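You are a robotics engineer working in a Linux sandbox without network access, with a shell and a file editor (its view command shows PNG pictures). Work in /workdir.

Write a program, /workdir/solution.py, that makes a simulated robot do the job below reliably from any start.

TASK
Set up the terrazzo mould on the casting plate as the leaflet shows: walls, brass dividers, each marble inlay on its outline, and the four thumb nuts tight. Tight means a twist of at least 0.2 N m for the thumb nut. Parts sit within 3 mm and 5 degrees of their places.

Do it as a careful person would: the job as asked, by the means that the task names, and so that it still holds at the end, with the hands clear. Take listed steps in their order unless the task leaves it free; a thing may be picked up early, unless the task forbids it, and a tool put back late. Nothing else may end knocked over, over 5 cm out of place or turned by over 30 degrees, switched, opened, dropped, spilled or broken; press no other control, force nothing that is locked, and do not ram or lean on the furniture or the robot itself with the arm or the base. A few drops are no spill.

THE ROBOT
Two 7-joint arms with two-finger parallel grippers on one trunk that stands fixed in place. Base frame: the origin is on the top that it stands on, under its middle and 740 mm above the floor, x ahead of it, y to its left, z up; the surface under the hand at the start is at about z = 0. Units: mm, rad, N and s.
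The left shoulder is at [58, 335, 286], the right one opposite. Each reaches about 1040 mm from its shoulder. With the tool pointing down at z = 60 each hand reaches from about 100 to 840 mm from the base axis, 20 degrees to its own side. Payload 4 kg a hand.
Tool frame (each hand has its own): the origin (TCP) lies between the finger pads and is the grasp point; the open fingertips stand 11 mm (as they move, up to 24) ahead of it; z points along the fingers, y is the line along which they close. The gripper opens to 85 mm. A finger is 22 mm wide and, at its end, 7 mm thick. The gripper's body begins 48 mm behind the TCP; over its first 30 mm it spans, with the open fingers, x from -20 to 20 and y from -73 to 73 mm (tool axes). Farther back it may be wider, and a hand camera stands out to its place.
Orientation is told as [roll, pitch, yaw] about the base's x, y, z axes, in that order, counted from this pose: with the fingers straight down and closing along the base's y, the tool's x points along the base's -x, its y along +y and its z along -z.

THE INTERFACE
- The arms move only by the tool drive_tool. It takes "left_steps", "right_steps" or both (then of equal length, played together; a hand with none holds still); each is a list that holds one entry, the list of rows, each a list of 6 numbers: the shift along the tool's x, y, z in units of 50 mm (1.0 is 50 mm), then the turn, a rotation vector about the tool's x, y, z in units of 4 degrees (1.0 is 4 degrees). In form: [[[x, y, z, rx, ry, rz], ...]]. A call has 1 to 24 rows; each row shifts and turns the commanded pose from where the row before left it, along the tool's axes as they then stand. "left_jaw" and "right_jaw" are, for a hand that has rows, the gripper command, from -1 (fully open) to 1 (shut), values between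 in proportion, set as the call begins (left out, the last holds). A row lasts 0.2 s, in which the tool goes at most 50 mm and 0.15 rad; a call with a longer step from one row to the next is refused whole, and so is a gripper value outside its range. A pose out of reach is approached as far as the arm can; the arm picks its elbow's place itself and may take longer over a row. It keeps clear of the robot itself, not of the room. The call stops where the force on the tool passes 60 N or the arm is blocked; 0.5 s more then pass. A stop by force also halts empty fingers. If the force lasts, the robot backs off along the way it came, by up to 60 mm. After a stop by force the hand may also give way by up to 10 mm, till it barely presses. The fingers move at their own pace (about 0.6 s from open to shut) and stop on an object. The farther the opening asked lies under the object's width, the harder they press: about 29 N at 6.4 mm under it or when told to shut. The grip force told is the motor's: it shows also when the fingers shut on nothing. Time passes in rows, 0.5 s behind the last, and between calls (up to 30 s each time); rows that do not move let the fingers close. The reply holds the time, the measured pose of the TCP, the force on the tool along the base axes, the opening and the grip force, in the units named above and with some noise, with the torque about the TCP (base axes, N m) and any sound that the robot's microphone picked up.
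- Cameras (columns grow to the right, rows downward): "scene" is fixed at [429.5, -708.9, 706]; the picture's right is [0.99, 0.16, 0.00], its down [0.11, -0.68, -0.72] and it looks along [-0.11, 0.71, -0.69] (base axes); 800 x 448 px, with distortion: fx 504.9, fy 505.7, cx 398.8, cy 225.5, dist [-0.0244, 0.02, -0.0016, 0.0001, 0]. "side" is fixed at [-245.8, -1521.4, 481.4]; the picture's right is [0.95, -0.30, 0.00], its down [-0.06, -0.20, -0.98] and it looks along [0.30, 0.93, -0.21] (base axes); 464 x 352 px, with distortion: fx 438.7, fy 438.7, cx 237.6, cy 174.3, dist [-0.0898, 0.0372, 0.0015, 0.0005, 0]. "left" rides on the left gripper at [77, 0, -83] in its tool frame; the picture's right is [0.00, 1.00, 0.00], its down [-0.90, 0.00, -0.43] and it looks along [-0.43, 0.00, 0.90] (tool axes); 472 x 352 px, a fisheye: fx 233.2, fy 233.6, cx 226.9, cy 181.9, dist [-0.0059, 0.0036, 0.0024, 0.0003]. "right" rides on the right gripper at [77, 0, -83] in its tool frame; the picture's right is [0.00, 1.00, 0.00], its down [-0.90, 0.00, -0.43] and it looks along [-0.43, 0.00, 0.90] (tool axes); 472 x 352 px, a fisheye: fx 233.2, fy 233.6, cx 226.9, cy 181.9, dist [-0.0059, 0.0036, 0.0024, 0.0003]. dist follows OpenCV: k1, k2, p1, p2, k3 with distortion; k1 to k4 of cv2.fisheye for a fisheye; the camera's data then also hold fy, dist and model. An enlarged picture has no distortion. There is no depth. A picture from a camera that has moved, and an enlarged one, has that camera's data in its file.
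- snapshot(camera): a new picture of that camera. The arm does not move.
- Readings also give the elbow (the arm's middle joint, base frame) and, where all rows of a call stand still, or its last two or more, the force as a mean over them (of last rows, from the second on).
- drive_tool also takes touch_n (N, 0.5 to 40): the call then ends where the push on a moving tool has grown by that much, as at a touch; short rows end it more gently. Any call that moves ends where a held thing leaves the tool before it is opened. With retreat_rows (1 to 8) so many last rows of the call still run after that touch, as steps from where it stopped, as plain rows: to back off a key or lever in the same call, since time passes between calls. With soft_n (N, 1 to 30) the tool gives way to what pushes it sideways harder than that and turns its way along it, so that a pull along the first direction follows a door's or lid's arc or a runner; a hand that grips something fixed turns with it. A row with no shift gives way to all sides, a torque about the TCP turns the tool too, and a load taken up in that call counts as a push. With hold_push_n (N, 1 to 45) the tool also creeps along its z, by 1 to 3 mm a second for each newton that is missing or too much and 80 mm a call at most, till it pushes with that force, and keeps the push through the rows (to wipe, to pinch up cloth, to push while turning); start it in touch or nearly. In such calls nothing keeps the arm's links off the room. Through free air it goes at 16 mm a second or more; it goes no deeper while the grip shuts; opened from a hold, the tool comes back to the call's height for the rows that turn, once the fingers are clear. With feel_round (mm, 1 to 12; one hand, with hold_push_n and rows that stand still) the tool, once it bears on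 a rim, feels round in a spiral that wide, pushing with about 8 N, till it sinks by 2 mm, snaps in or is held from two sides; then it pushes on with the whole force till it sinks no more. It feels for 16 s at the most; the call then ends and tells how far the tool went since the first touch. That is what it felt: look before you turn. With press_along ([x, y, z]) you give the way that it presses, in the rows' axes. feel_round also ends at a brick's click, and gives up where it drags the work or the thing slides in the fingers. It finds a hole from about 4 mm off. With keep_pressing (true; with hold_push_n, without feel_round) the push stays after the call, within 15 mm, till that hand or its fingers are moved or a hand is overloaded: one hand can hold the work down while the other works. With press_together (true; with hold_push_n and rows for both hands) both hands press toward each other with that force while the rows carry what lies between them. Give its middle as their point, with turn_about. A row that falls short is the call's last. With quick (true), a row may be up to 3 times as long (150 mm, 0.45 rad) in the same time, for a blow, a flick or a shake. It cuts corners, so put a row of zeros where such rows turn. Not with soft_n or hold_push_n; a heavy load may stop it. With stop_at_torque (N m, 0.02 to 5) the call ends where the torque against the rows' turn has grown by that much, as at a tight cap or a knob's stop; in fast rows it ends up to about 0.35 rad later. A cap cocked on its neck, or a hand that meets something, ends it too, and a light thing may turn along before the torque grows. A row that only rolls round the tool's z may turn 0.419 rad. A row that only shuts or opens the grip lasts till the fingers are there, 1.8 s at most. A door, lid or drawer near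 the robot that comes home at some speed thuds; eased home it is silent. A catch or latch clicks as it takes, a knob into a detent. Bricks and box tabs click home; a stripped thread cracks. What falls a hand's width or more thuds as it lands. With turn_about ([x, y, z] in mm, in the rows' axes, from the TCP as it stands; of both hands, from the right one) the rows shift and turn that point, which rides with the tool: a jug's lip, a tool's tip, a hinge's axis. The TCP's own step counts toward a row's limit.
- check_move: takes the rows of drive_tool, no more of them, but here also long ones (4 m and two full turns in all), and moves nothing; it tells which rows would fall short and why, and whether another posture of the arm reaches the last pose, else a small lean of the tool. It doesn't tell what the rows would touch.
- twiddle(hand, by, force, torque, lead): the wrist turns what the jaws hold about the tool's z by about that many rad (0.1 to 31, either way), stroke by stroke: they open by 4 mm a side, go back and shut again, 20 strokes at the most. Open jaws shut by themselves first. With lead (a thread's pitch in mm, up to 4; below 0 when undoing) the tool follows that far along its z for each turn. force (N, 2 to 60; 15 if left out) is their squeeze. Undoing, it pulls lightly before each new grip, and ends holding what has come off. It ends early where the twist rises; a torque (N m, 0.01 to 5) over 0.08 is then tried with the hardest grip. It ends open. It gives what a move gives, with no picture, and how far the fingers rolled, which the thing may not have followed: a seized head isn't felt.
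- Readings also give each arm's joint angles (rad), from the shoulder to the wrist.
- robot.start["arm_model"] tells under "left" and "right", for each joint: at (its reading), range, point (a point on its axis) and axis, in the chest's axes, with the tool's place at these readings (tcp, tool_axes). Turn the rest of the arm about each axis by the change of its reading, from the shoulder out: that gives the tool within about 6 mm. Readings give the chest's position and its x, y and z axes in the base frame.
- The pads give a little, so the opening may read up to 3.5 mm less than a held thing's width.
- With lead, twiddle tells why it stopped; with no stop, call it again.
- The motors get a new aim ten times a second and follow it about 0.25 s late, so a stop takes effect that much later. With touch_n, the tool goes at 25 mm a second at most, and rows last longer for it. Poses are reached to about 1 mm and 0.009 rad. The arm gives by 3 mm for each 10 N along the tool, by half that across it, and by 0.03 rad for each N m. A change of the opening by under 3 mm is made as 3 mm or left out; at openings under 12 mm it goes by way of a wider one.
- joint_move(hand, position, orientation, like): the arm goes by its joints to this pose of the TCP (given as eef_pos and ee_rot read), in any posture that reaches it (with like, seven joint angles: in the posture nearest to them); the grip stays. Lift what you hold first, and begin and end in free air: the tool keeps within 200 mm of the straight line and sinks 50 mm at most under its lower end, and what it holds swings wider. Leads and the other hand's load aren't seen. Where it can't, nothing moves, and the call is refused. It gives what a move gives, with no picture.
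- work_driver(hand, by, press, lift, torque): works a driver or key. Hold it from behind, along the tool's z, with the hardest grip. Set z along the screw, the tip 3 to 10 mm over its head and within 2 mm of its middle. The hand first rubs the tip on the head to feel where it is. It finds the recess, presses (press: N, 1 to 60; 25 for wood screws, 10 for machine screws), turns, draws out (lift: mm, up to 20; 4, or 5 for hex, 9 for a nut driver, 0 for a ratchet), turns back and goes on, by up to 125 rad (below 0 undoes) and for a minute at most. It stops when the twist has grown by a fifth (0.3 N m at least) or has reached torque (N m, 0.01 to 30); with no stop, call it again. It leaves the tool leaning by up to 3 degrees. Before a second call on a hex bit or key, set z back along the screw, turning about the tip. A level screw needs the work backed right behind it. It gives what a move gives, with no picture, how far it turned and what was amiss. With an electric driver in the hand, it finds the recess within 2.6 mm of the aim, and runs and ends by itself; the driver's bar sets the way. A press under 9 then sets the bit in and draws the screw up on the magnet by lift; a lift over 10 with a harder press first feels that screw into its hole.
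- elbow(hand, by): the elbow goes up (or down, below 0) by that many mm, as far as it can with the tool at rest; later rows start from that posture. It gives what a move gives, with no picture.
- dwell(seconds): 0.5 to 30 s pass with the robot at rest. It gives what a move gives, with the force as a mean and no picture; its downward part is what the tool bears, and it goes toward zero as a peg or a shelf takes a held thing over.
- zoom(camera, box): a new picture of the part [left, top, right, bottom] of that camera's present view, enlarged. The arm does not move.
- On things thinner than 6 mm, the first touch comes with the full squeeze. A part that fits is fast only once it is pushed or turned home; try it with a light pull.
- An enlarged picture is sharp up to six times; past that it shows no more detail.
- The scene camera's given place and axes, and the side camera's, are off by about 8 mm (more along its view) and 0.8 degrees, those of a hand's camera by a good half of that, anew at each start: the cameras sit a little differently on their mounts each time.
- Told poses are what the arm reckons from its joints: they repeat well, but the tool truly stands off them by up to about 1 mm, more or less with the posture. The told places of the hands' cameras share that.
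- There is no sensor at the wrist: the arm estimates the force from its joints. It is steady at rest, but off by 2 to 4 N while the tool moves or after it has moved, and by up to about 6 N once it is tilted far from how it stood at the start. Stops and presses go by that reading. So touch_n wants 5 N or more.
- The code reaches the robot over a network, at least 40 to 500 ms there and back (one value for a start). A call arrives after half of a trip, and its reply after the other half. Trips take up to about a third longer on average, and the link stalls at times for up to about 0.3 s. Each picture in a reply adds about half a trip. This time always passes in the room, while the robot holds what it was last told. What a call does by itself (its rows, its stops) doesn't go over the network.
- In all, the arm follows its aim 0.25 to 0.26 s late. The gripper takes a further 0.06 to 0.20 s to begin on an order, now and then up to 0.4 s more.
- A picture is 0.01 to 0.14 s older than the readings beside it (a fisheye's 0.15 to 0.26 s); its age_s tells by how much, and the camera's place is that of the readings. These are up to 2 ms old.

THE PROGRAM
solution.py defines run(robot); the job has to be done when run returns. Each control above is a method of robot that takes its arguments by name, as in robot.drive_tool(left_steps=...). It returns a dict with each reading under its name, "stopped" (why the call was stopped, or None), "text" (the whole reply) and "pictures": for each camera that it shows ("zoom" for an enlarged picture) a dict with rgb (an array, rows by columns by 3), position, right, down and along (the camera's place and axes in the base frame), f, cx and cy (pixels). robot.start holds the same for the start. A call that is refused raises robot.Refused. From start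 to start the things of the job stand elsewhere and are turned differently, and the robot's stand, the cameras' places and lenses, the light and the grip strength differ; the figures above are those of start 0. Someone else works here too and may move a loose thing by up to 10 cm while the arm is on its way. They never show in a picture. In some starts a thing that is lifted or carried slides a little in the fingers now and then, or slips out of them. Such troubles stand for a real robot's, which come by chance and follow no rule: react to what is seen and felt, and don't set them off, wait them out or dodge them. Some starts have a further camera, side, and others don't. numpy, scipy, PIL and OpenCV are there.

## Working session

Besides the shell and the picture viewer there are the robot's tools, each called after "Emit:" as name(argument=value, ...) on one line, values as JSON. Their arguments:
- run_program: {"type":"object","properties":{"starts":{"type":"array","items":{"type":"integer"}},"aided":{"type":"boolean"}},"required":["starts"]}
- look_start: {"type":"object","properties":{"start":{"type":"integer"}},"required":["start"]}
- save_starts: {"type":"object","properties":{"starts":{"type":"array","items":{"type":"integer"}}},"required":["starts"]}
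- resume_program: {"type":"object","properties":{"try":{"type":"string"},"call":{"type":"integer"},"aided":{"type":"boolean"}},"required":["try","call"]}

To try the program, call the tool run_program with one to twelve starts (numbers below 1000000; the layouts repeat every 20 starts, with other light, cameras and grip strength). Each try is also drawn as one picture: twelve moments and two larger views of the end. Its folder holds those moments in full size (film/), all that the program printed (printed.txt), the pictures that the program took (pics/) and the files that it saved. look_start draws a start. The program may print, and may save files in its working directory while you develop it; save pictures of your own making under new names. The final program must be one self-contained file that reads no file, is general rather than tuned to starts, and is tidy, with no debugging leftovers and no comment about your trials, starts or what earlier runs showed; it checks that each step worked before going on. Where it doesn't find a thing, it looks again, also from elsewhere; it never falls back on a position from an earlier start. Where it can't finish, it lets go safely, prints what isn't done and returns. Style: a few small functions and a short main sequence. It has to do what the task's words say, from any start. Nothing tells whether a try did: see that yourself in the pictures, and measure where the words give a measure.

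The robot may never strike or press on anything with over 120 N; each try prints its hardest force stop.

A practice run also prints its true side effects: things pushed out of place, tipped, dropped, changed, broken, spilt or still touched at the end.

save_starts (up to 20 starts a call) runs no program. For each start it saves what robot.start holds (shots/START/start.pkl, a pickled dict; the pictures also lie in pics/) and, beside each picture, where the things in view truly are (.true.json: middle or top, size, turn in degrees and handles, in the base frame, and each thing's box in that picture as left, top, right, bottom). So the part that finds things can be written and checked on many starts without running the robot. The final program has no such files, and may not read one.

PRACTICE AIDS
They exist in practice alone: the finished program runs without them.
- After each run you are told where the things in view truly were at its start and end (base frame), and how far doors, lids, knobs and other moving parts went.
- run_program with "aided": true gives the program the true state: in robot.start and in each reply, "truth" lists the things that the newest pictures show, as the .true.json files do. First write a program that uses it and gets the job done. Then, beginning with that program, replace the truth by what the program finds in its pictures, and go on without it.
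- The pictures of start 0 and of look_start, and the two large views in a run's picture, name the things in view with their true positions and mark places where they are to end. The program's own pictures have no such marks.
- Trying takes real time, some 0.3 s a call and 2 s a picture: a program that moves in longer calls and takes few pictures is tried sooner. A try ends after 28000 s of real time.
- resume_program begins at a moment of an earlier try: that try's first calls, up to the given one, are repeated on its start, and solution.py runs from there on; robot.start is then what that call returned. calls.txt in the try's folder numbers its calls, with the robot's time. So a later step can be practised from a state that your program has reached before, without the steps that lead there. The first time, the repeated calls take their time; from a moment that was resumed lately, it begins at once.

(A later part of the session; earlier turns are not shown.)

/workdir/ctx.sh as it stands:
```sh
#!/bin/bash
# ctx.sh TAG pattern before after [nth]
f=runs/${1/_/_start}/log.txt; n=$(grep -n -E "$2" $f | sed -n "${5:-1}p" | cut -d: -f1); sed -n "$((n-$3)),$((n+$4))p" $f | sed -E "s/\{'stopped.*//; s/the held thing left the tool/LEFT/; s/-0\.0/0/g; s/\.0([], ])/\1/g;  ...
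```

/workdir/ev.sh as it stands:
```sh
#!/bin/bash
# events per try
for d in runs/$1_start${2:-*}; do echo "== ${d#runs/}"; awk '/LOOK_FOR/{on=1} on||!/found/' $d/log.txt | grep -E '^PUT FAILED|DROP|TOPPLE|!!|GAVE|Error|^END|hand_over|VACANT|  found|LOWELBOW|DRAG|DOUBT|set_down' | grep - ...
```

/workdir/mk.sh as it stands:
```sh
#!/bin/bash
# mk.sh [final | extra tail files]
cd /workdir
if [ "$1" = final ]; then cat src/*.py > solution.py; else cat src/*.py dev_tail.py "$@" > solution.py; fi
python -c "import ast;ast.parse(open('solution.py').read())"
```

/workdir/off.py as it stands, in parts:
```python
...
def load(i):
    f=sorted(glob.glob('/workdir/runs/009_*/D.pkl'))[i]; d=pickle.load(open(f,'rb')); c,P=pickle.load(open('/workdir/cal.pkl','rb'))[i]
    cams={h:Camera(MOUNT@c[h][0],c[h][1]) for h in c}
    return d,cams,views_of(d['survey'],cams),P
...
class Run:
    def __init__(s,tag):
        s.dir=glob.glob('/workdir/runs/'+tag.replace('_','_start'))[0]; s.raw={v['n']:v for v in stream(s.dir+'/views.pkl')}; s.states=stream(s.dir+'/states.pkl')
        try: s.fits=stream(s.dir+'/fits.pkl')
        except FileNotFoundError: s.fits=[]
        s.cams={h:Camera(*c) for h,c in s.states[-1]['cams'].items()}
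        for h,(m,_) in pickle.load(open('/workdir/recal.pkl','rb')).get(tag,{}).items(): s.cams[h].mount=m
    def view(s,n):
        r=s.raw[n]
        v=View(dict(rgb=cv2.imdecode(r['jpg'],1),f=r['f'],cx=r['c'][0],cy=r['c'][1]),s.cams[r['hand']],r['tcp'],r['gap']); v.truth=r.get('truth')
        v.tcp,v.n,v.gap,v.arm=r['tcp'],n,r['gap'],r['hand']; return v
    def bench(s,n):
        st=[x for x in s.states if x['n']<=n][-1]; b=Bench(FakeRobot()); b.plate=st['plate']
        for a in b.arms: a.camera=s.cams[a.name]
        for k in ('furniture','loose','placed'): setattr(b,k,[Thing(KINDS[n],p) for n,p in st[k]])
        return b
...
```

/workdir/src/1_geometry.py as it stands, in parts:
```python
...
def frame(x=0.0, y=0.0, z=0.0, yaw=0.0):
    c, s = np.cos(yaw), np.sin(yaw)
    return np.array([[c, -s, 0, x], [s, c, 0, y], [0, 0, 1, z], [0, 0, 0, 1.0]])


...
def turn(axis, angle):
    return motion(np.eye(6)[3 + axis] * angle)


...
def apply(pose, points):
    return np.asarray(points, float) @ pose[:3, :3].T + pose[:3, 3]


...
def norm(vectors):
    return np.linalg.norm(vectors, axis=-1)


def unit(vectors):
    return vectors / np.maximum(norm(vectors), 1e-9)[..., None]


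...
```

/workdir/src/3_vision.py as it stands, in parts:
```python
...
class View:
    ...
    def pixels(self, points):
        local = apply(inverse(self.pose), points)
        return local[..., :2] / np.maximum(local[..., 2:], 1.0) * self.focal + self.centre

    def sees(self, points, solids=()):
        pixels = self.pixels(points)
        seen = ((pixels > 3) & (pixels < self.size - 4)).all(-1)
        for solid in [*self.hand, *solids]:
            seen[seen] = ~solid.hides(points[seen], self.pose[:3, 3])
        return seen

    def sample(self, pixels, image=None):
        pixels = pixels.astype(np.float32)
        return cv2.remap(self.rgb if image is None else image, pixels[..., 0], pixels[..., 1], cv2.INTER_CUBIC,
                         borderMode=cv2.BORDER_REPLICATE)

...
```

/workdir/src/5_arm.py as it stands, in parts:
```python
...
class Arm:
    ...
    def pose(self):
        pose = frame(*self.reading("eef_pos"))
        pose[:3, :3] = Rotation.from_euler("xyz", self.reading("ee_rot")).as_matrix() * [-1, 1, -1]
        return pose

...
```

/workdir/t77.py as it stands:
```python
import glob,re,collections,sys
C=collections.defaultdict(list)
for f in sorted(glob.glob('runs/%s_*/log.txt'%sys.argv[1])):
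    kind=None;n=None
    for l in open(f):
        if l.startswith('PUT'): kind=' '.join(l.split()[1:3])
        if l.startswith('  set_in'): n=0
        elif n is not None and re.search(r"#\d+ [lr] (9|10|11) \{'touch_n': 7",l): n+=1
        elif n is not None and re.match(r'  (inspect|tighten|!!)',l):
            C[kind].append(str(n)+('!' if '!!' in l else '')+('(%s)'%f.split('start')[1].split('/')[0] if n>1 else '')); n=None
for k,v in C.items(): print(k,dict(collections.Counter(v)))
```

```bash
cd /workdir; N=40 W=130 ./ev.sh 023 51; grep -E "plan|fit \[.*nut|held|twiddle" runs/023_start51/log.txt | cut -c1-170; W=140 ./ctx.sh 022_43 "slipped out call 193" 8 0;  W=140 ./ctx.sh 022_43 "slipped out call 224" 5 0
```

```text
== 023_start51
DOUBT (thumb nut 1 [604 223 0 0 0 0] );!! moved call 785;!! the plate isnt seen call 798;found 798 [(thumb nut 0 [604 297 0 0 0 0] )];END real 381 cpu 27 calls 830 pics 12;
  plan thumb nut left c2.9 off0 d13 p0 r0 o43  [604.5, 296.7, 0.0, 0.0, -0.0, -150.0]
    fit [805] thumb nut 0.85 [604.1, 296.8, 0.0, -0.0, 0.0, 0.0] d [-0.4, 0.1, 0.0, -0.0, 0.0, 0.0] 
  plan thumb nut left c2.2 off0 d13 p0 r0 o43  [604.1, 296.8, 0.0, 0.0, -0.0, -150.0]
    fit [809] thumb nut 0.89 [604.4, 296.7, -0.0, 0.0, -0.0, -150.0] d [-0.2, 0.3, 0.0, 0.0, -0.0, -0.0] 
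    fit [815] thumb nut 0.83 [604.8, 297.4, 0.0, -0.3, 0.0, -149.7] d [-0.7, 0.2, 0.0, -0.0, 0.0, 0.0] 
    held 819 thumb nut 0.81 [315.5, -60.8, 76.7, -0.0, 0.3, -89.8] d [0.1, 0.0, 0.1, -0.0, 0.0, 0.0] 
    held 821 thumb nut 0.80 [314.5, -61.4, 61.0, -0.0, -0.4, -90.3] d [0.1, -0.0, 0.1, -0.0, 0.0, 0.0] 
     #823 l twiddle0 {'by': 31, 'force': 15, 'torque': 0.4, 'lead': 1.25} t1963 [314.8, -61.7, 75.6] F [1.1, 0.0, 2.2] g 41.0 J 0.4 1.0 -1.1 1.7 1.0 1.1 2.9  ('T', [0.22,
     #824 l twiddle0 {'by': 31, 'force': 15, 'torque': 0.4, 'lead': 1.25} t2035 [314.9, -61.7, 72.2] F [1.4, -0.9, 0.3] g 41.0 J 0.4 1.0 -1.1 1.7 1.0 1.1 2.9  ('T', [0.32
     #825 l twiddle0 {'by': 31, 'force': 15, 'torque': 0.4, 'lead': 1.25} t2092 [315.1, -61.8, 70.4] F [1.3, 0.9, 1.4] g 39.2 J 0.8 0.7 -0.3 1.7 0.3 0.8 0.3  ('T', [0.04,
    fit [828] thumb nut 0.80 [315.2, -61.3, 43.0, 0.0, 0.0, -90.0] d [-0.0, 0.5, 0.0, -0.0, 0.0, 0.0] 
 held 188 side wall 0.67 [314.4 -99.6 60.6 0.1 -0.1 -90] d [0.1 0 0 0 0 0] 
 fit [188] mould 0.95 [384.8 -99.9 15 0 0 -89.9] d [-0.3 -0.1 0 0 0 0.1] 
 #189 l 2  t368 [314.5 -154.9 102.1] F [-1.2 0 1.2] g 24    
 #190 l 2  t369 [315.6 -155.1 101.4] F [-0.6 0.4 2] g 24    
 #191 l 2  t371 [314.6 -156 102.5] F [0.9 1 0.7] g 24    
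 #192 l 2  t372 [314.8 -154.9 102.3] F [-0.5 0.6 1.3] g 24    
 settled [-0.4 0.2 0.7 0.1 0.1 -0.1]
 #193 l 11 {'touch_n': 7.0} t373 [315.1 -155.6 98.3] F [-1.1 0.1 0.6] g 0   STOP in row 4 (left hand): LEFT 
 !! the side wall slipped out call 193
 #221 l 1 {'left_jaw': 1.0} t448 [386.9 194.6 33] F [-1.8 -0.2 1.8] g 24    
 fit [222] side wall 0.46 [386.9 194.4 0 0.3 0 -176.3] d [0.1 0 0 0 0 -0.1] 
 #223 l 5  t450 [387 194.7 60.5] F [-1.2 0.6 -1.4] g 24    
 set_in
 #224 l 18  t451 [395.1 180.6 100.7] F [-1.2 1 1.3] g 0   STOP in row 4 (left hand): LEFT 
 !! the side wall slipped out call 224
```

```bash
cd /workdir; python - <<'E'
import cv2,json,glob,numpy as np
from u import grid
t=json.load(open('shots/43/pics/000_scene.true.json')); t=t if isinstance(t,list) else t.get('things',t)
print([ (x['name'],x.get('box')) for x in t][:40] if isinstance(t,list) else t.keys())
E
```

```text
[('side wall', [343, 243, 481, 265]), ('end wall', [391, 282, 451, 298]), ('side wall', [322, 258, 466, 288]), ('end wall', [450, 306, 459, 371]), ('long divider', [350, 140, 430, 157]), ('short divider', [368, 127, 405, 136]), ('short divider', [370, 121, 404, 128]), ('short divider', [370, 114, 403, 122]), ('round inlay', [470, 194, 481, 208]), ('round inlay', [490, 180, 501, 193]), ('square inlay', [422, 126, 431, 137]), ('square inlay', [470, 214, 485, 230]), ('round inlay', [445, 163, 455, 176]), ('round inlay', [489, 241, 501, 256]), ('hexagon inlay', [440, 223, 453, 238]), ('hexagon inlay', [337, 167, 348, 180])]
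```

```bash
cd /workdir; cat > t78.py <<'E'
from off import *
import os
tags={}
for d in sorted(glob.glob('runs/01[5-9]_*')+glob.glob('runs/020_*')):
    s=int(d.split('start')[1])
    if os.path.exists(d+'/views.pkl') and os.path.getsize(d+'/views.pkl')>2e7: tags[s%20]=d.split('/')[1].replace('_start','_')
print(tags)
ims=[]
for l in sorted(tags):
    r=Run(tags[l]); st=[s for s in r.states if s['furniture']][-1]; P=[p for n,p in st['furniture'] if n=='leaflet'][0]@frame(z=2)@turn(0,np.radians(60))
    us=np.arange(-212,212,1.15); vs=np.arange(304,0,-1.15); X=apply(P,np.stack(np.broadcast_arrays(us[None],vs[:,None],0),-1))
    acc=np.zeros((*X.shape[:2],3)); q=np.zeros(X.shape[:2])
    for n in sorted(r.raw)[:70]:
        v=r.view(n); 
        if v.sees(X[::20,::20]).mean()<.1: continue
        s=v.sees(X); w=s*v.focal/norm(X-v.pose[:3,3])*np.abs(unit(X-v.pose[:3,3])@P[:3,2]); im=v.sample(v.pixels(X))*v.camera.balance
        acc[w>q]=im[w>q]; q=np.maximum(q,w)
    im=np.clip(acc,0,255).astype(np.uint8)[...,::-1].copy(); cv2.putText(im,tags[l],(4,16),0,.6,(0,0,255),2); ims.append(im)
cv2.imwrite('v/a.png',mosaic(ims,5))
E
timeout 550 python t78.py
```

```text
{0: '020_40', 1: '020_41', 18: '017_18', 2: '020_42', 3: '020_43', 9: '020_49', 4: '020_44', 6: '020_46', 5: '020_45', 7: '020_47', 8: '020_48', 10: '020_50', 11: '020_51'}
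```

View /workdir/v/a.png

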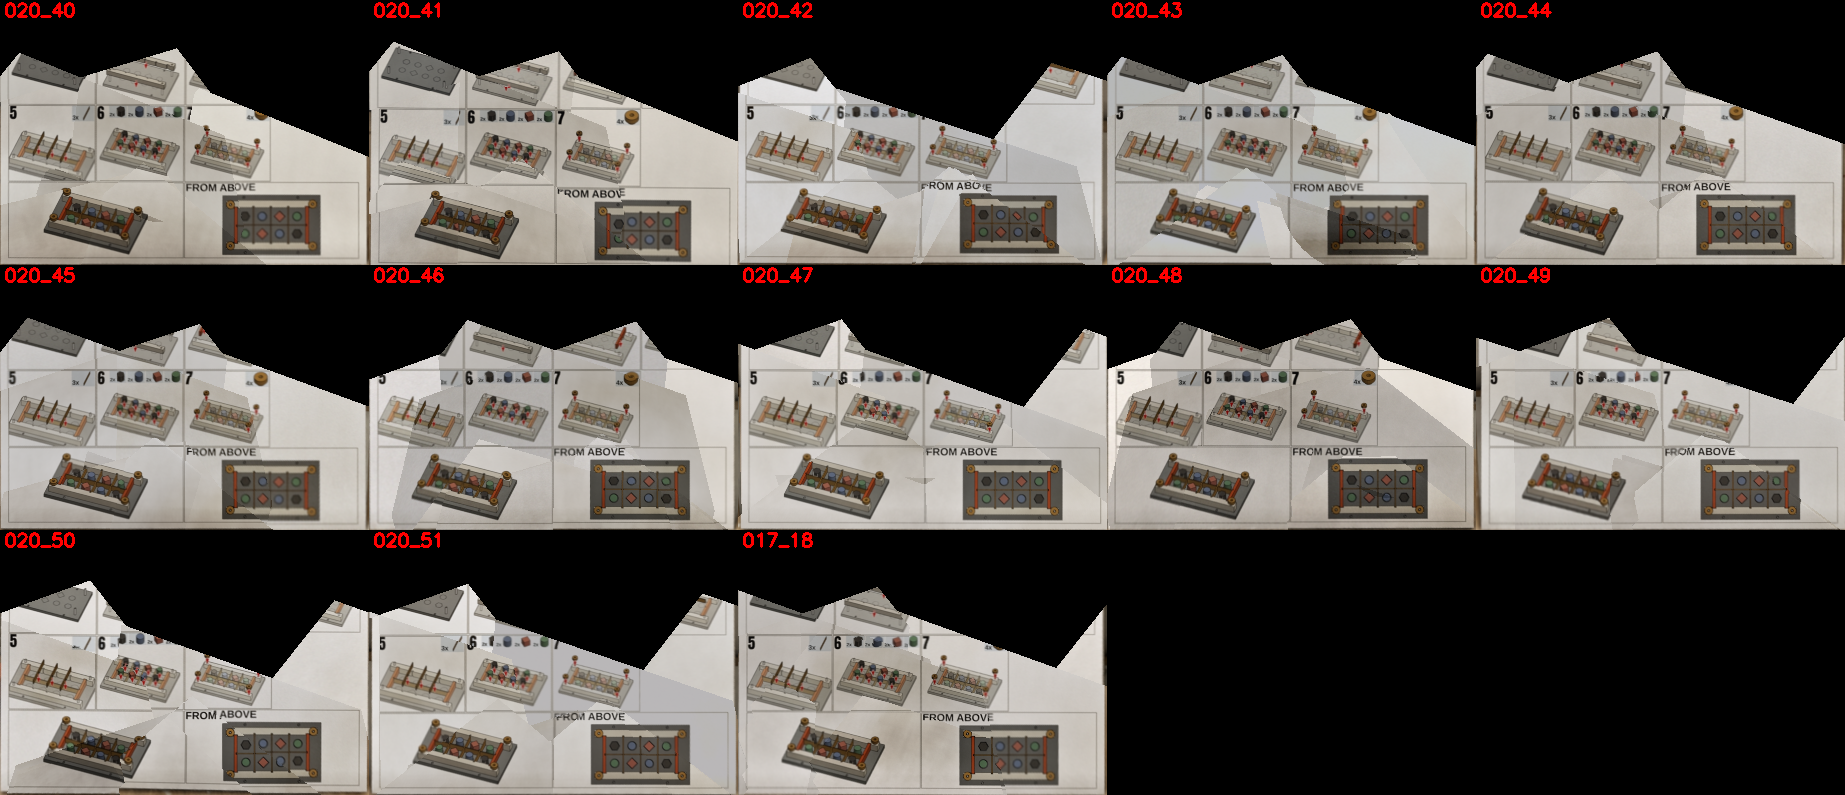

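```bash
cd /workdir; ./mk.sh; python - <<'E'
import ast,re
src=''.join(open(f).read() for f in sorted(__import__('glob').glob('src/*.py')))
t=ast.parse(src)
names=[n.name for n in ast.walk(t) if isinstance(n,(ast.FunctionDef,ast.ClassDef))]+[x.id for n in t.body if isinstance(n,ast.Assign) for tg in n.targets for x in ast.walk(tg) if isinstance(x,ast.Name)]
print('unused:',[n for n in set(names) if len(re.findall(r'\b%s\b'%n,src))<2])
print(max(map(len,src.split('\n'))), sum(len(l)>130 for l in src.split('\n')))
E
df -h /workdir | tail -1
```

```text
unused: ['__post_init__']
146 16
/dev/vda        252G  7.1G   75G   9% /
```

Emit:
run_program(starts=[52,53,54,55,56,57,58,59,60,63,64,68])

```text
start 52: the program ran to its end; ended at 2339 s after 894 calls; force stops 0; side effects: none; picture: runs/024_start52/film.png
truly, at the start (base frame, mm): side wall middle [396.0, 106.0, 14.0], turned -175.0 degrees; end wall middle [150.0, 188.0, 14.0], turned 37.0 degrees; side wall middle [378.0, 175.0, 14.0], turned -179.0 degrees; end wall middle [366.0, 396.0, 14.0], turned -63.0 degrees; long divider middle [385.0, -330.0, 18.0], turned 0.0 degrees; short divider middle [385.0, -370.0, 18.0], turned 0.0 degrees; short divider middle [385.0, -410.0, 18.0], turned 0.0 degrees; short divider middle [385.0, -450.0, 18.0], turned 0.0 degrees; round inlay middle [287.0, -387.0, 12.0], turned -76.0 degrees; round inlay middle [145.0, 14.0, 12.0], turned 115.0 degrees; square inlay middle [220.0, -312.0, 12.0], turned 73.0 degrees; square inlay middle [93.0, -227.0, 12.0], turned -106.0 degrees; round inlay middle [226.0, -47.0, 12.0], turned 129.0 degrees; round inlay middle [204.0, -103.0, 12.0], turned -147.0 degrees; hexagon inlay middle [188.0, 310.0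, 12.0], turned 88.0 degrees; hexagon inlay middle [513.0, -186.0, 12.0], turned -143.0 degrees
truly, at the end (base frame, mm): side wall middle [315.0, -100.0, 29.0], turned -90.0 degrees; end wall middle [386.0, -221.0, 29.0], turned 0.0 degrees; side wall middle [455.0, -100.0, 29.0], turned 90.0 degrees; end wall middle [384.0, 21.0, 29.0], turned -180.0 degrees; long divider middle [385.0, -100.0, 27.0], turned -90.0 degrees; short divider middle [385.0, -100.0, 27.0], turned 0.0 degrees; short divider middle [385.0, -42.0, 27.0], turned 0.0 degrees; short divider middle [385.0, -158.0, 27.0], turned 0.0 degrees; round inlay middle [356.0, -13.0, 27.0], turned -76.0 degrees; round inlay middle [414.0, -187.0, 27.0], turned 71.0 degrees; square inlay middle [414.0, -129.0, 27.0], turned 134.0 degrees; square inlay middle [356.0, -71.0, 27.0], turned -136.0 degrees; round inlay middle [413.0, -71.0, 27.0], turned 84.0 degrees; round inlay middle [356.0, -129.0, 27.0], turned 79.0 degrees; hexagon inlay middle [357.0, -187.0, 27.0], turned 31.0 degrees; hexagon inlay middle [414.0, -13.0, 27.0], turned -30.0 degrees

start 53: the program ran to its end; ended at 2438 s after 856 calls; force stops 0; side effects: none; picture: runs/024_start53/film.png
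truly, at the start (base frame, mm): side wall middle [385.0, 125.0, 14.0], turned -180.0 degrees; end wall middle [435.0, 239.0, 14.0], turned 17.0 degrees; side wall middle [378.0, 177.0, 14.0], turned -176.0 degrees; end wall middle [370.0, 326.0, 14.0], turned -147.0 degrees; long divider middle [385.0, -330.0, 18.0], turned 0.0 degrees; short divider middle [385.0, -370.0, 18.0], turned 0.0 degrees; short divider middle [385.0, -410.0, 18.0], turned 0.0 degrees; short divider middle [385.0, -450.0, 18.0], turned 0.0 degrees; round inlay middle [135.0, -10.0, 12.0], turned -132.0 degrees; round inlay middle [184.0, -146.0, 12.0], turned 135.0 degrees; square inlay middle [217.0, 22.0, 12.0], turned -174.0 degrees; square inlay middle [135.0, -319.0, 12.0], turned 77.0 degrees; round inlay middle [290.0, -449.0, 12.0], turned -2.0 degrees; round inlay middle [129.0, -106.0, 12.0], turned -176.0 degrees; hexagon inlay middle [78.0, 121.0, 12.0], turned -62.0 degrees; hexagon inlay middle [301.0, -284.0, 12.0], turned 33.0 degrees
truly, at the end (base frame, mm): side wall middle [315.0, -100.0, 29.0], turned -90.0 degrees; end wall middle [384.0, 21.0, 29.0], turned -180.0 degrees; side wall middle [455.0, -100.0, 29.0], turned 90.0 degrees; end wall middle [384.0, -221.0, 29.0], turned 0.0 degrees; long divider middle [384.0, -100.0, 27.0], turned -90.0 degrees; short divider middle [384.0, -100.0, 27.0], turned 0.0 degrees; short divider middle [384.0, -42.0, 27.0], turned 0.0 degrees; short divider middle [384.0, -158.0, 27.0], turned 0.0 degrees; round inlay middle [413.0, -187.0, 27.0], turned 3.0 degrees; round inlay middle [356.0, -13.0, 27.0], turned 0.0 degrees; square inlay middle [415.0, -129.0, 27.0], turned -134.0 degrees; square inlay middle [356.0, -72.0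, 27.0], turned -136.0 degrees; round inlay middle [355.0, -128.0, 27.0], turned -48.0 degrees; round inlay middle [414.0, -71.0, 27.0], turned -131.0 degrees; hexagon inlay middle [414.0, -13.0, 27.0], turned 30.0 degrees; hexagon inlay middle [356.0, -187.0, 27.0], turned 29.0 degrees

start 54: the program ran to its end; ended at 2122 s after 845 calls; force stops 0; side effects: none; picture: runs/024_start54/film.png
truly, at the start (base frame, mm): side wall middle [380.0, 25.0, 14.0], turned 180.0 degrees; end wall middle [362.0, 174.0, 14.0], turned -162.0 degrees; side wall middle [400.0, 99.0, 14.0], turned 176.0 degrees; end wall middle [173.0, 159.0, 14.0], turned 34.0 degrees; long divider middle [385.0, -430.0, 18.0], turned 0.0 degrees; short divider middle [385.0, -470.0, 18.0], turned 0.0 degrees; short divider middle [385.0, -510.0, 18.0], turned 0.0 degrees; short divider middle [385.0, -550.0, 18.0], turned 0.0 degrees; round inlay middle [301.0, -400.0, 12.0], turned -2.0 degrees; round inlay middle [178.0, -136.0, 12.0], turned -116.0 degrees; square inlay middle [186.0, -209.0, 12.0], turned -105.0 degrees; square inlay middle [246.0, -313.0, 12.0], turned 36.0 degrees; round inlay middle [363.0, -393.0, 12.0], turned 112.0 degrees; round inlay middle [140.0, -32.0, 12.0], turned -30.0 degrees; hexagon inlay middle [193.0, -375.0, 12.0], turned 10.0 degrees; hexagon inlay middle [92.0, -445.0, 12.0], turned 95.0 degrees
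truly, at the end (base frame, mm): side wall middle [315.0, -200.0, 29.0], turned -90.0 degrees; end wall middle [385.0, -79.0, 29.0], turned -180.0 degrees; side wall middle [456.0, -201.0, 29.0], turned 90.0 degrees; end wall middle [386.0, -321.0, 29.0], turned 0.0 degrees; long divider middle [385.0, -200.0, 27.0], turned -90.0 degrees; short divider middle [385.0, -200.0, 27.0], turned 0.0 degrees; short divider middle [385.0, -259.0, 27.0], turned 0.0 degrees; short divider middle [385.0, -142.0, 27.0], turned 180.0 degrees; round inlay middle [355.0, -113.0, 27.0], turned -2.0 degrees; round inlay middle [415.0, -287.0, 27.0], turned -26.0 degrees; square inlay middle [416.0, -229.0, 27.0], turned 45.0 degrees; square inlay middle [356.0, -172.0, 27.0], turned -46.0 degrees; round inlay middle [414.0, -171.0, 27.0], turned 82.0 degrees; round inlay middle [356.0, -229.0, 27.0], turned 60.0 degrees; hexagon inlay middle [414.0, -112.0, 27.0], turned 30.0 degrees; hexagon inlay middle [357.0, -288.0, 27.0], turned -89.0 degrees

start 55: the program ran to its end; ended at 2137 s after 858 calls; force stops 0; side effects: none; picture: runs/024_start55/film.png
truly, at the start (base frame, mm): side wall middle [285.0, 225.0, 14.0], turned 180.0 degrees; end wall middle [346.0, 446.0, 14.0], turned 79.0 degrees; side wall middle [309.0, 315.0, 14.0], turned -4.0 degrees; end wall middle [231.0, 497.0, 14.0], turned -24.0 degrees; long divider middle [285.0, -230.0, 18.0], turned 0.0 degrees; short divider middle [285.0, -270.0, 18.0], turned 0.0 degrees; short divider middle [285.0, -310.0, 18.0], turned 0.0 degrees; short divider middle [285.0, -350.0, 18.0], turned 0.0 degrees; round inlay middle [180.0, -194.0, 12.0], turned 173.0 degrees; round inlay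 middle [121.0, -138.0, 12.0], turned 67.0 degrees; square inlay middle [105.0, -251.0, 12.0], turned 100.0 degrees; square inlay middle [392.0, -186.0, 12.0], turned 30.0 degrees; round inlay middle [276.0, -189.0, 12.0], turned 136.0 degrees; round inlay middle [116.0, 33.0, 12.0], turned 61.0 degrees; hexagon inlay middle [55.0, -151.0, 12.0], turned -40.0 degrees; hexagon inlay middle [166.0, 157.0, 12.0], turned -52.0 degrees
truly, at the end (base frame, mm): side wall middle [215.0, -1.0, 29.0], turned -90.0 degrees; end wall middle [286.0, -122.0, 29.0], turned 0.0 degrees; side wall middle [355.0, -1.0, 29.0], turned 90.0 degrees; end wall middle [284.0, 121.0, 29.0], turned -180.0 degrees; long divider middle [285.0, -1.0, 27.0], turned 90.0 degrees; short divider middle [285.0, 57.0, 27.0], turned -180.0 degrees; short divider middle [286.0, -1.0, 27.0], turned -180.0 degrees; short divider middle [286.0, -58.0, 27.0], turned -180.0 degrees; round inlay middle [256.0, 86.0, 27.0], turned 112.0 degrees; round inlay middle [315.0, -87.0, 27.0], turned 67.0 degrees; square inlay middle [257.0, 28.0, 27.0], turned 45.0 degrees; square inlay middle [314.0, -30.0, 27.0], turned -45.0 degrees; round inlay middle [315.0, 29.0, 27.0], turned -179.0 degrees; round inlay middle [256.0, -29.0, 27.0], turned -89.0 degrees; hexagon inlay middle [256.0, -87.0, 27.0], turned -151.0 degrees; hexagon inlay middle [314.0, 87.0, 27.0], turned -149.0 degrees

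start 56: the program ran to its end; ended at 1974 s after 848 calls; force stops 0; side effects: none; picture: runs/024_start56/film.png
truly, at the start (base frame, mm): side wall middle [387.0, 255.0, 14.0], turned 176.0 degrees; end wall middle [475.0, 527.0, 14.0], turned -150.0 degrees; side wall middle [164.0, 300.0, 14.0], turned -87.0 degrees; end wall middle [288.0, 354.0, 14.0], turned 43.0 degrees; long divider middle [416.0, -169.0, 12.0], turned -1.0 degrees; short divider middle [385.0, -270.0, 18.0], turned 0.0 degrees; short divider middle [385.0, -310.0, 18.0], turned 0.0 degrees; short divider middle [385.0, -350.0, 18.0], turned 0.0 degrees; round inlay middle [286.0, -312.0, 12.0], turned 48.0 degrees; round inlay middle [259.0, -113.0, 12.0], turned 20.0 degrees; square inlay middle [116.0, -69.0, 12.0], turned -116.0 degrees; square inlay middle [466.0, -237.0, 12.0], turned -180.0 degrees; round inlay middle [230.0, 161.0, 12.0], turned 74.0 degrees; round inlay middle [83.0, -197.0, 12.0], turned -83.0 degrees; hexagon inlay middle [148.0, -136.0, 12.0], turned 167.0 degrees; hexagon inlay middle [505.0, -39.0, 12.0], turned -6.0 degrees
truly, at the end (base frame, mm): side wall middle [315.0, -1.0, 29.0], turned -90.0 degrees; end wall middle [386.0, -122.0, 29.0], turned 0.0 degrees; side wall middle [456.0, -1.0, 29.0], turned 90.0 degrees; end wall middle [386.0, 120.0, 29.0], turned -180.0 degrees; long divider middle [386.0, -1.0, 27.0], turned 90.0 degrees; short divider middle [385.0, -59.0, 27.0], turned 0.0 degrees; short divider middle [386.0, 0.0, 27.0], turned 0.0 degrees; short divider middle [386.0, 57.0, 27.0], turned -180.0 degrees; round inlay middle [357.0, 87.0, 27.0], turned -42.0 degrees; round inlay middle [415.0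, -88.0, 27.0], turned 141.0 degrees; square inlay middle [357.0, 29.0, 27.0], turned 133.0 degrees; square inlay middle [415.0, -29.0, 27.0], turned -45.0 degrees; round inlay middle [357.0, -30.0, 27.0], turned -151.0 degrees; round inlay middle [415.0, 29.0, 27.0], turned -83.0 degrees; hexagon inlay middle [415.0, 86.0, 27.0], turned 30.0 degrees; hexagon inlay middle [356.0, -88.0, 27.0], turned -91.0 degrees

start 57: the program ran to its end; ended at 2214 s after 794 calls; force stops 0; side effects: none; picture: runs/024_start57/film.png
truly, at the start (base frame, mm): side wall middle [372.0, 151.0, 14.0], turned 173.0 degrees; end wall middle [155.0, 142.0, 14.0], turned -131.0 degrees; side wall middle [336.0, 251.0, 14.0], turned -180.0 degrees; end wall middle [308.0, 316.0, 14.0], turned -25.0 degrees; long divider middle [383.0, -245.0, 12.0], turned -2.0 degrees; short divider middle [385.0, -320.0, 18.0], turned 0.0 degrees; short divider middle [385.0, -360.0, 18.0], turned 0.0 degrees; short divider middle [385.0, -400.0, 18.0], turned 0.0 degrees; round inlay middle [227.0, -234.0, 12.0], turned -104.0 degrees; round inlay middle [272.0, -52.0, 12.0], turned 58.0 degrees; square inlay middle [186.0, -18.0, 12.0], turned -93.0 degrees; square inlay middle [372.0, -513.0, 12.0], turned 24.0 degrees; round inlay middle [287.0, -307.0, 12.0], turned 14.0 degrees; round inlay middle [259.0, 47.0, 12.0], turned -74.0 degrees; hexagon inlay middle [159.0, -231.0, 12.0], turned -47.0 degrees; hexagon inlay middle [218.0, -120.0, 12.0], turned -12.0 degrees
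truly, at the end (base frame, mm): side wall middle [315.0, -50.0, 29.0], turned -90.0 degrees; end wall middle [386.0, 71.0, 29.0], turned 180.0 degrees; side wall middle [456.0, -50.0, 29.0], turned 90.0 degrees; end wall middle [385.0, -171.0, 29.0], turned 0.0 degrees; long divider middle [385.0, -50.0, 27.0], turned -90.0 degrees; short divider middle [385.0, -109.0, 27.0], turned 0.0 degrees; short divider middle [385.0, -50.0, 27.0], turned 0.0 degrees; short divider middle [385.0, 8.0, 27.0], turned 180.0 degrees; round inlay middle [357.0, 37.0, 27.0], turned -149.0 degrees; round inlay middle [414.0, -137.0, 27.0], turned 13.0 degrees; square inlay middle [414.0, -80.0, 27.0], turned -137.0 degrees; square inlay middle [357.0, -22.0, 27.0], turned -45.0 degrees; round inlay middle [356.0, -79.0, 27.0], turned -77.0 degrees; round inlay middle [413.0, -21.0, 27.0], turned 136.0 degrees; hexagon inlay middle [357.0, -137.0, 27.0], turned -151.0 degrees; hexagon inlay middle [414.0, 37.0, 27.0], turned -151.0 degrees

start 58: the program ran to its end; ended at 1949 s after 758 calls; force stops 0; side effects: none; picture: runs/024_start58/film.png
truly, at the start (base frame, mm): side wall middle [371.0, 76.0, 14.0], turned 178.0 degrees; end wall middle [219.0, 208.0, 14.0], turned 100.0 degrees; side wall middle [458.0, 155.0, 14.0], turned -175.0 degrees; end wall middle [514.0, 252.0, 14.0], turned 2.0 degrees; long divider middle [332.0, -335.0, 12.0], turned -3.0 degrees; short divider middle [385.0, -420.0, 18.0], turned 0.0 degrees; short divider middle [385.0, -460.0, 18.0], turned 0.0 degrees; short divider middle [385.0, -500.0, 18.0], turned 0.0 degrees; round inlay middle [220.0, -419.0, 12.0], turned 97.0 degrees; round inlay middle [179.0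, -237.0, 12.0], turned 176.0 degrees; square inlay middle [156.0, -152.0, 12.0], turned -3.0 degrees; square inlay middle [259.0, -158.0, 12.0], turned 26.0 degrees; round inlay middle [509.0, -329.0, 12.0], turned 83.0 degrees; round inlay middle [178.0, -330.0, 12.0], turned 177.0 degrees; hexagon inlay middle [175.0, 95.0, 12.0], turned 49.0 degrees; hexagon inlay middle [153.0, 21.0, 12.0], turned 71.0 degrees
truly, at the end (base frame, mm): side wall middle [314.0, -150.0, 29.0], turned -90.0 degrees; end wall middle [385.0, -272.0, 29.0], turned -1.0 degrees; side wall middle [455.0, -151.0, 29.0], turned 90.0 degrees; end wall middle [386.0, -29.0, 29.0], turned -180.0 degrees; long divider middle [385.0, -151.0, 27.0], turned -90.0 degrees; short divider middle [385.0, -93.0, 27.0], turned 0.0 degrees; short divider middle [385.0, -209.0, 27.0], turned -1.0 degrees; short divider middle [385.0, -151.0, 27.0], turned 0.0 degrees; round inlay middle [355.0, -63.0, 27.0], turned -8.0 degrees; round inlay middle [415.0, -238.0, 27.0], turned -109.0 degrees; square inlay middle [414.0, -180.0, 27.0], turned 44.0 degrees; square inlay middle [356.0, -122.0, 27.0], turned -135.0 degrees; round inlay middle [414.0, -122.0, 27.0], turned -67.0 degrees; round inlay middle [356.0, -179.0, 27.0], turned 42.0 degrees; hexagon inlay middle [355.0, -238.0, 27.0], turned 90.0 degrees; hexagon inlay middle [414.0, -63.0, 27.0], turned -151.0 degrees

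start 59: the program ran to its end; ended at 2755 s after 1146 calls; force stops 0; side effects: none; picture: runs/024_start59/film.png
truly, at the start (base frame, mm): side wall middle [335.0, 175.0, 14.0], turned 180.0 degrees; end wall middle [346.0, 138.0, 14.0], turned 2.0 degrees; side wall middle [357.0, 248.0, 14.0], turned 175.0 degrees; end wall middle [644.0, 299.0, 14.0], turned -65.0 degrees; long divider middle [335.0, -280.0, 18.0], turned 0.0 degrees; short divider middle [335.0, -320.0, 18.0], turned 0.0 degrees; short divider middle [335.0, -360.0, 18.0], turned 0.0 degrees; short divider middle [335.0, -400.0, 18.0], turned 0.0 degrees; round inlay middle [177.0, -119.0, 12.0], turned -16.0 degrees; round inlay middle [160.0, 90.0, 12.0], turned -85.0 degrees; square inlay middle [214.0, 345.0, 12.0], turned -36.0 degrees; square inlay middle [165.0, -41.0, 12.0], turned -98.0 degrees; round inlay middle [275.0, -239.0, 12.0], turned 63.0 degrees; round inlay middle [61.0, -241.0, 12.0], turned 155.0 degrees; hexagon inlay middle [71.0, -163.0, 12.0], turned 1.0 degrees; hexagon inlay middle [208.0, -397.0, 12.0], turned 61.0 degrees
truly, at the end (base frame, mm): side wall middle [406.0, -50.0, 29.0], turned 90.0 degrees; end wall middle [335.0, 71.0, 29.0], turned 180.0 degrees; side wall middle [265.0, -50.0, 29.0], turned -90.0 degrees; end wall middle [335.0, -171.0, 29.0], turned 0.0 degrees; long divider middle [335.0, -50.0, 27.0], turned 90.0 degrees; short divider middle [335.0, -51.0, 27.0], turned 0.0 degrees; short divider middle [335.0, -108.0, 27.0], turned 0.0 degrees; short divider middle [335.0, 8.0, 27.0], turned -180.0 degrees; round inlay middle [306.0, 37.0, 27.0], turned -151.0 degrees; round inlay middle [364.0,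 -137.0, 27.0], turned -84.0 degrees; square inlay middle [306.0, -22.0, 27.0], turned -135.0 degrees; square inlay middle [364.0, -78.0, 27.0], turned -45.0 degrees; round inlay middle [365.0, -20.0, 27.0], turned -162.0 degrees; round inlay middle [306.0, -79.0, 27.0], turned 65.0 degrees; hexagon inlay middle [364.0, 37.0, 27.0], turned 90.0 degrees; hexagon inlay middle [307.0, -136.0, 27.0], turned 149.0 degrees

start 60: the program ran to its end; ended at 1921 s after 775 calls; force stops 0; side effects: none; picture: runs/024_start60/film.png
truly, at the start (base frame, mm): side wall middle [379.0, 230.0, 14.0], turned -179.0 degrees; end wall middle [374.0, 435.0, 14.0], turned 167.0 degrees; side wall middle [389.0, 295.0, 14.0], turned -179.0 degrees; end wall middle [188.0, 465.0, 14.0], turned 68.0 degrees; long divider middle [369.0, -230.0, 18.0], turned 0.0 degrees; short divider middle [385.0, -270.0, 18.0], turned 0.0 degrees; short divider middle [385.0, -310.0, 18.0], turned 0.0 degrees; short divider middle [385.0, -350.0, 18.0], turned 0.0 degrees; round inlay middle [91.0, 84.0, 12.0], turned -120.0 degrees; round inlay middle [196.0, 297.0, 12.0], turned -168.0 degrees; square inlay middle [220.0, -1.0, 12.0], turned -170.0 degrees; square inlay middle [476.0, -180.0, 12.0], turned 85.0 degrees; round inlay middle [246.0, -281.0, 12.0], turned 109.0 degrees; round inlay middle [534.0, 166.0, 12.0], turned 52.0 degrees; hexagon inlay middle [145.0, -132.0, 12.0], turned 134.0 degrees; hexagon inlay middle [161.0, 132.0, 12.0], turned -43.0 degrees
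truly, at the end (base frame, mm): side wall middle [456.0, 0.0, 29.0], turned 90.0 degrees; end wall middle [385.0, -121.0, 29.0], turned 0.0 degrees; side wall middle [315.0, 0.0, 29.0], turned -90.0 degrees; end wall middle [386.0, 121.0, 29.0], turned 180.0 degrees; long divider middle [386.0, 0.0, 27.0], turned 90.0 degrees; short divider middle [386.0, 0.0, 27.0], turned 0.0 degrees; short divider middle [386.0, 58.0, 27.0], turned 180.0 degrees; short divider middle [386.0, -58.0, 27.0], turned 0.0 degrees; round inlay middle [415.0, -87.0, 27.0], turned 15.0 degrees; round inlay middle [356.0, 87.0, 27.0], turned -33.0 degrees; square inlay middle [415.0, -29.0, 27.0], turned 134.0 degrees; square inlay middle [357.0, 29.0, 27.0], turned 135.0 degrees; round inlay middle [357.0, -28.0, 27.0], turned 64.0 degrees; round inlay middle [415.0, 29.0, 27.0], turned 97.0 degrees; hexagon inlay middle [357.0, -87.0, 27.0], turned 29.0 degrees; hexagon inlay middle [414.0, 88.0, 27.0], turned -90.0 degrees

start 63: the program ran to its end; ended at 2449 s after 954 calls; force stops 0; side effects: none; picture: runs/024_start63/film.png
truly, at the start (base frame, mm): side wall middle [344.0, 142.0, 14.0], turned 180.0 degrees; end wall middle [335.0, 245.0, 14.0], turned 180.0 degrees; side wall middle [387.0, 194.0, 14.0], turned -176.0 degrees; end wall middle [283.0, 361.0, 14.0], turned 82.0 degrees; long divider middle [371.0, -286.0, 12.0], turned 9.0 degrees; short divider middle [385.0, -370.0, 18.0], turned 0.0 degrees; short divider middle [385.0, -410.0, 18.0], turned 0.0 degrees; short divider middle [385.0, -450.0, 18.0], turned 0.0 degrees; round inlay middle [167.0, -34.0, 12.0], turned 47.0 degrees; round inlay middle [102.0, -90.0, 12.0],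 turned 48.0 degrees; square inlay middle [255.0, -375.0, 12.0], turned 177.0 degrees; square inlay middle [177.0, 44.0, 12.0], turned -74.0 degrees; round inlay middle [213.0, -172.0, 12.0], turned 53.0 degrees; round inlay middle [155.0, 136.0, 12.0], turned 131.0 degrees; hexagon inlay middle [256.0, 69.0, 12.0], turned 117.0 degrees; hexagon inlay middle [510.0, -171.0, 12.0], turned 88.0 degrees
truly, at the end (base frame, mm): side wall middle [314.0, -100.0, 29.0], turned -90.0 degrees; end wall middle [385.0, -221.0, 29.0], turned 0.0 degrees; side wall middle [456.0, -100.0, 29.0], turned 90.0 degrees; end wall middle [385.0, 21.0, 29.0], turned -180.0 degrees; long divider middle [385.0, -100.0, 27.0], turned 90.0 degrees; short divider middle [385.0, -42.0, 27.0], turned 0.0 degrees; short divider middle [385.0, -100.0, 27.0], turned 0.0 degrees; short divider middle [385.0, -158.0, 27.0], turned 0.0 degrees; round inlay middle [415.0, -187.0, 27.0], turned -171.0 degrees; round inlay middle [356.0, -14.0, 27.0], turned 8.0 degrees; square inlay middle [355.0, -71.0, 27.0], turned 45.0 degrees; square inlay middle [414.0, -129.0, 27.0], turned 45.0 degrees; round inlay middle [356.0, -129.0, 27.0], turned -82.0 degrees; round inlay middle [415.0, -71.0, 27.0], turned 86.0 degrees; hexagon inlay middle [414.0, -13.0, 27.0], turned 90.0 degrees; hexagon inlay middle [355.0, -188.0, 27.0], turned 151.0 degrees

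start 64: the program ran to its end; ended at 1998 s after 773 calls; force stops 0; side effects: none; picture: runs/024_start64/film.png
truly, at the start (base frame, mm): side wall middle [365.0, 110.0, 14.0], turned 171.0 degrees; end wall middle [348.0, 431.0, 14.0], turned 47.0 degrees; side wall middle [266.0, 189.0, 14.0], turned -178.0 degrees; end wall middle [215.0, 322.0, 14.0], turned 1.0 degrees; long divider middle [378.0, -299.0, 12.0], turned 0.0 degrees; short divider middle [385.0, -370.0, 18.0], turned 0.0 degrees; short divider middle [385.0, -410.0, 18.0], turned 0.0 degrees; short divider middle [385.0, -450.0, 18.0], turned 0.0 degrees; round inlay middle [285.0, -422.0, 12.0], turned 75.0 degrees; round inlay middle [327.0, 254.0, 12.0], turned 88.0 degrees; square inlay middle [215.0, 15.0, 12.0], turned 124.0 degrees; square inlay middle [201.0, -134.0, 12.0], turned -17.0 degrees; round inlay middle [267.0, -156.0, 12.0], turned -1.0 degrees; round inlay middle [97.0, -136.0, 12.0], turned -6.0 degrees; hexagon inlay middle [205.0, -56.0, 12.0], turned 76.0 degrees; hexagon inlay middle [247.0, -337.0, 12.0], turned 73.0 degrees
truly, at the end (base frame, mm): side wall middle [315.0, -100.0, 29.0], turned -90.0 degrees; end wall middle [386.0, -222.0, 29.0], turned 0.0 degrees; side wall middle [455.0, -100.0, 29.0], turned 90.0 degrees; end wall middle [385.0, 21.0, 29.0], turned -180.0 degrees; long divider middle [386.0, -100.0, 27.0], turned -90.0 degrees; short divider middle [386.0, -42.0, 27.0], turned 0.0 degrees; short divider middle [386.0, -100.0, 27.0], turned 0.0 degrees; short divider middle [385.0, -158.0, 27.0], turned 0.0 degrees; round inlay middle [355.0, -13.0, 27.0], turned -14.0 degrees; round inlay middle [414.0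, -187.0, 27.0], turned 43.0 degrees; square inlay middle [356.0, -71.0, 27.0], turned 45.0 degrees; square inlay middle [414.0, -129.0, 27.0], turned 44.0 degrees; round inlay middle [415.0, -70.0, 27.0], turned 134.0 degrees; round inlay middle [356.0, -130.0, 27.0], turned -141.0 degrees; hexagon inlay middle [414.0, -12.0, 27.0], turned 31.0 degrees; hexagon inlay middle [356.0, -188.0, 27.0], turned -30.0 degrees

start 68: the program ran to its end; ended at 2026 s after 822 calls; force stops 0; side effects: none; picture: runs/024_start68/film.png
truly, at the start (base frame, mm): side wall middle [369.0, 135.0, 14.0], turned 179.0 degrees; end wall middle [519.0, 354.0, 14.0], turned -102.0 degrees; side wall middle [274.0, 231.0, 14.0], turned -1.0 degrees; end wall middle [415.0, 352.0, 14.0], turned 39.0 degrees; long divider middle [396.0, -250.0, 12.0], turned -7.0 degrees; short divider middle [385.0, -320.0, 18.0], turned 0.0 degrees; short divider middle [385.0, -360.0, 18.0], turned 0.0 degrees; short divider middle [385.0, -400.0, 18.0], turned 0.0 degrees; round inlay middle [190.0, -97.0, 12.0], turned -170.0 degrees; round inlay middle [356.0, 466.0, 12.0], turned 117.0 degrees; square inlay middle [106.0, -243.0, 12.0], turned -134.0 degrees; square inlay middle [291.0, -368.0, 12.0], turned -66.0 degrees; round inlay middle [191.0, -53.0, 12.0], turned -87.0 degrees; round inlay middle [148.0, 89.0, 12.0], turned -21.0 degrees; hexagon inlay middle [164.0, -212.0, 12.0], turned -94.0 degrees; hexagon inlay middle [209.0, 82.0, 12.0], turned 3.0 degrees
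truly, at the end (base frame, mm): side wall middle [456.0, -50.0, 29.0], turned 90.0 degrees; end wall middle [386.0, 71.0, 29.0], turned -180.0 degrees; side wall middle [315.0, -50.0, 29.0], turned -90.0 degrees; end wall middle [385.0, -172.0, 29.0], turned 0.0 degrees; long divider middle [386.0, -50.0, 27.0], turned -90.0 degrees; short divider middle [386.0, -50.0, 27.0], turned -1.0 degrees; short divider middle [386.0, -108.0, 27.0], turned 0.0 degrees; short divider middle [385.0, 8.0, 27.0], turned 180.0 degrees; round inlay middle [416.0, -138.0, 27.0], turned -80.0 degrees; round inlay middle [356.0, 38.0, 27.0], turned -19.0 degrees; square inlay middle [357.0, -21.0, 27.0], turned 133.0 degrees; square inlay middle [415.0, -79.0, 27.0], turned -136.0 degrees; round inlay middle [415.0, -21.0, 27.0], turned 48.0 degrees; round inlay middle [357.0, -79.0, 27.0], turned -66.0 degrees; hexagon inlay middle [356.0, -138.0, 27.0], turned -31.0 degrees; hexagon inlay middle [414.0, 37.0, 27.0], turned -29.0 degrees
```

```bash
cd /workdir; N=40 W=100 ./ev.sh 024; python t77.py 024; for d in runs/024_*; do echo -n "${d#*start}: $(grep -c 'twiddle.*STOP.*torque' $d/log.txt) $(cat $d/printed.txt | head -c 100); "; done
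```

```text
== 024_start52
!! the side wall doesnt go in call 185;set_down;DOUBT (black hexagon 0 [187 310 0 0 0 28] );!! the black hexagon isnt where it was call 502;!! the plate isnt seen call 511;found 511 [(black hexagon 0.88 [207 254 0 0 0 19] )];set_down;END real 3957 cpu 108 calls 894 pics 219;
== 024_start53
set_down;DOUBT (thumb nut 0 [510 -12 0 0 0 0] );!! the thumb nut isnt where it was call 619;found 633 [(thumb nut 0.89 [514 52 0 0 0 0] )];!! the thumb nut doesnt go in call 764;set_down;END real 3992 cpu 124 calls 856 pics 218;
== 024_start54
set_down;END real 3747 cpu 124 calls 845 pics 202;
== 024_start55
set_down;END real 3859 cpu 97 calls 858 pics 191;
== 024_start56
set_down;!! the thumb nut doesnt go in call 747;set_down;END real 3719 cpu 98 calls 848 pics 216;
== 024_start57
!! the side wall slipped out call 109;found 124 [(side wall 0.77 [361 228 0 0 0 168] )];!! the red square slipped out call 491;found 505 [(red square 0.91 [369 -21 15 0 0 12] )];DOUBT (red square 0.91 [369 -21 15 0 0 12] );DRAG (red square 0.91 [369 -21 15 0 0 12] ) [-14.98   0.82   0.  ];!! the fingers cant get at the red square call 517;found 531 [(red square 0.91 [358 -19 15 0 0 11] )];END real 3820 cpu 156 calls 794 pics 207;
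== 024_start58
set_down;END real 3556 cpu 98 calls 758 pics 184;
== 024_start59
DOUBT (side wall 0.82 [335 175 0 0 0 180] );!! the side wall isnt where it was call 105;found 118 [(side wall 0.87 [434 171 0 0 0 -180] )];!! the side wall isnt seen upright in the hand call 148;set_down;!! the side wall slipped out call 150;found 162 [];found 178 [];found 194 [];found 212 [];found 224 [(side wall 0 [401 -50 46 -4 -4 92] )];!! the arm fell short call 242;!! the side wall slipped out call 243;found 256 [(side wall 0.76 [394 -50 15 0 0 94] )];set_down;!! the black hexagon slipped out call 604;found 618 [(black hexagon/0 0.74 [229 -302 0 2 1 66] )];!! the black hexagon slipped out call 637;found 652 [(black hexagon/0 0.72 [233 -297 0 0 0 -85] )];set_down;!! the red square slipped out call 792;found 809 [(red square 0.85 [165 -40 0 0 0 82] )];!! the red square isnt seen upright in the hand call 833;set_down;END real 4631 cpu 416 calls 1146 pics 289;
== 024_start60
set_down;DOUBT (red square 0.66 [477 -180 0 0 0 85] );!! the red square isnt where it was call 517;found 531 [(red square 0.85 [397 -188 0 0 0 81] )];END real 3469 cpu 100 calls 775 pics 195;
== 024_start63
!! the side wall slipped out call 80;found 94 [(side wall/1 0.92 [314 -93 15 0 0 -99] )];hand_over;!! the arm fell short call 120;!! the arm fell short call 121;set_down;DOUBT (side wall 0.87 [387 194 0 0 0 -176] );!! the side wall isnt where it was call 182;found 195 [(side wall 0.88 [371 127 0 0 0 -169] )];!! the long slipped out call 319;found 332 [(long/0 0.76 [371 -293 0 0 0 -174] )];DOUBT (long/0 0.76 [371 -293 0 0 0 -174] );DRAG (long/0 0.76 [371 -293 0 0 0 -174] ) [-69.64  -7.08   0.  ];!! the fingers cant get at the long call 342;found 356 [(long/0 0.77 [315 -299 0 0 0 -174] )];hand_over;!! joint_move was refused: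 it found no way there; nothing moved call 386;set_down;END real 4370 cpu 237 calls 952 pics 236;
== 024_start64
set_down;END real 3536 cpu 94 calls 773 pics 188;
== 024_start68
!! the black hexagon slipped out call 383;found 397 [(black hexagon 0.82 [163 -215 0 0 0 26] )];set_down;!! the thumb nut slipped out call 766;found 781 [(thumb nut 0.83 [291 324 0 0 0 0] )];END real 3743 cpu 121 calls 822 pics 204;
side wall {'1': 24, '6!(52)': 1, '0!': 2, '1!': 1}
end wall {'1': 24}
long divider {'1': 12}
short divider {'1': 36}
black hexagon {'1': 24, '0!': 1}
blue round {'1': 24}
red square {'1': 24, '0!': 2}
green round {'1': 24}
thumb nut {'1': 41, '6!(53)': 1, '2(54)': 1, '2(55)': 1, '2(56)': 2, '6!(56)': 1, '2(60)': 1, '2(63)': 1, '2(64)': 1}
52: 4 ; 53: 4 ; 54: 4 ; 55: 4 ; 56: 4 ; 57: 4 ; 58: 4 ; 59: 4 ; 60: 4 ; 63: 4 ; 64: 4 ; 68: 4 ; 
```

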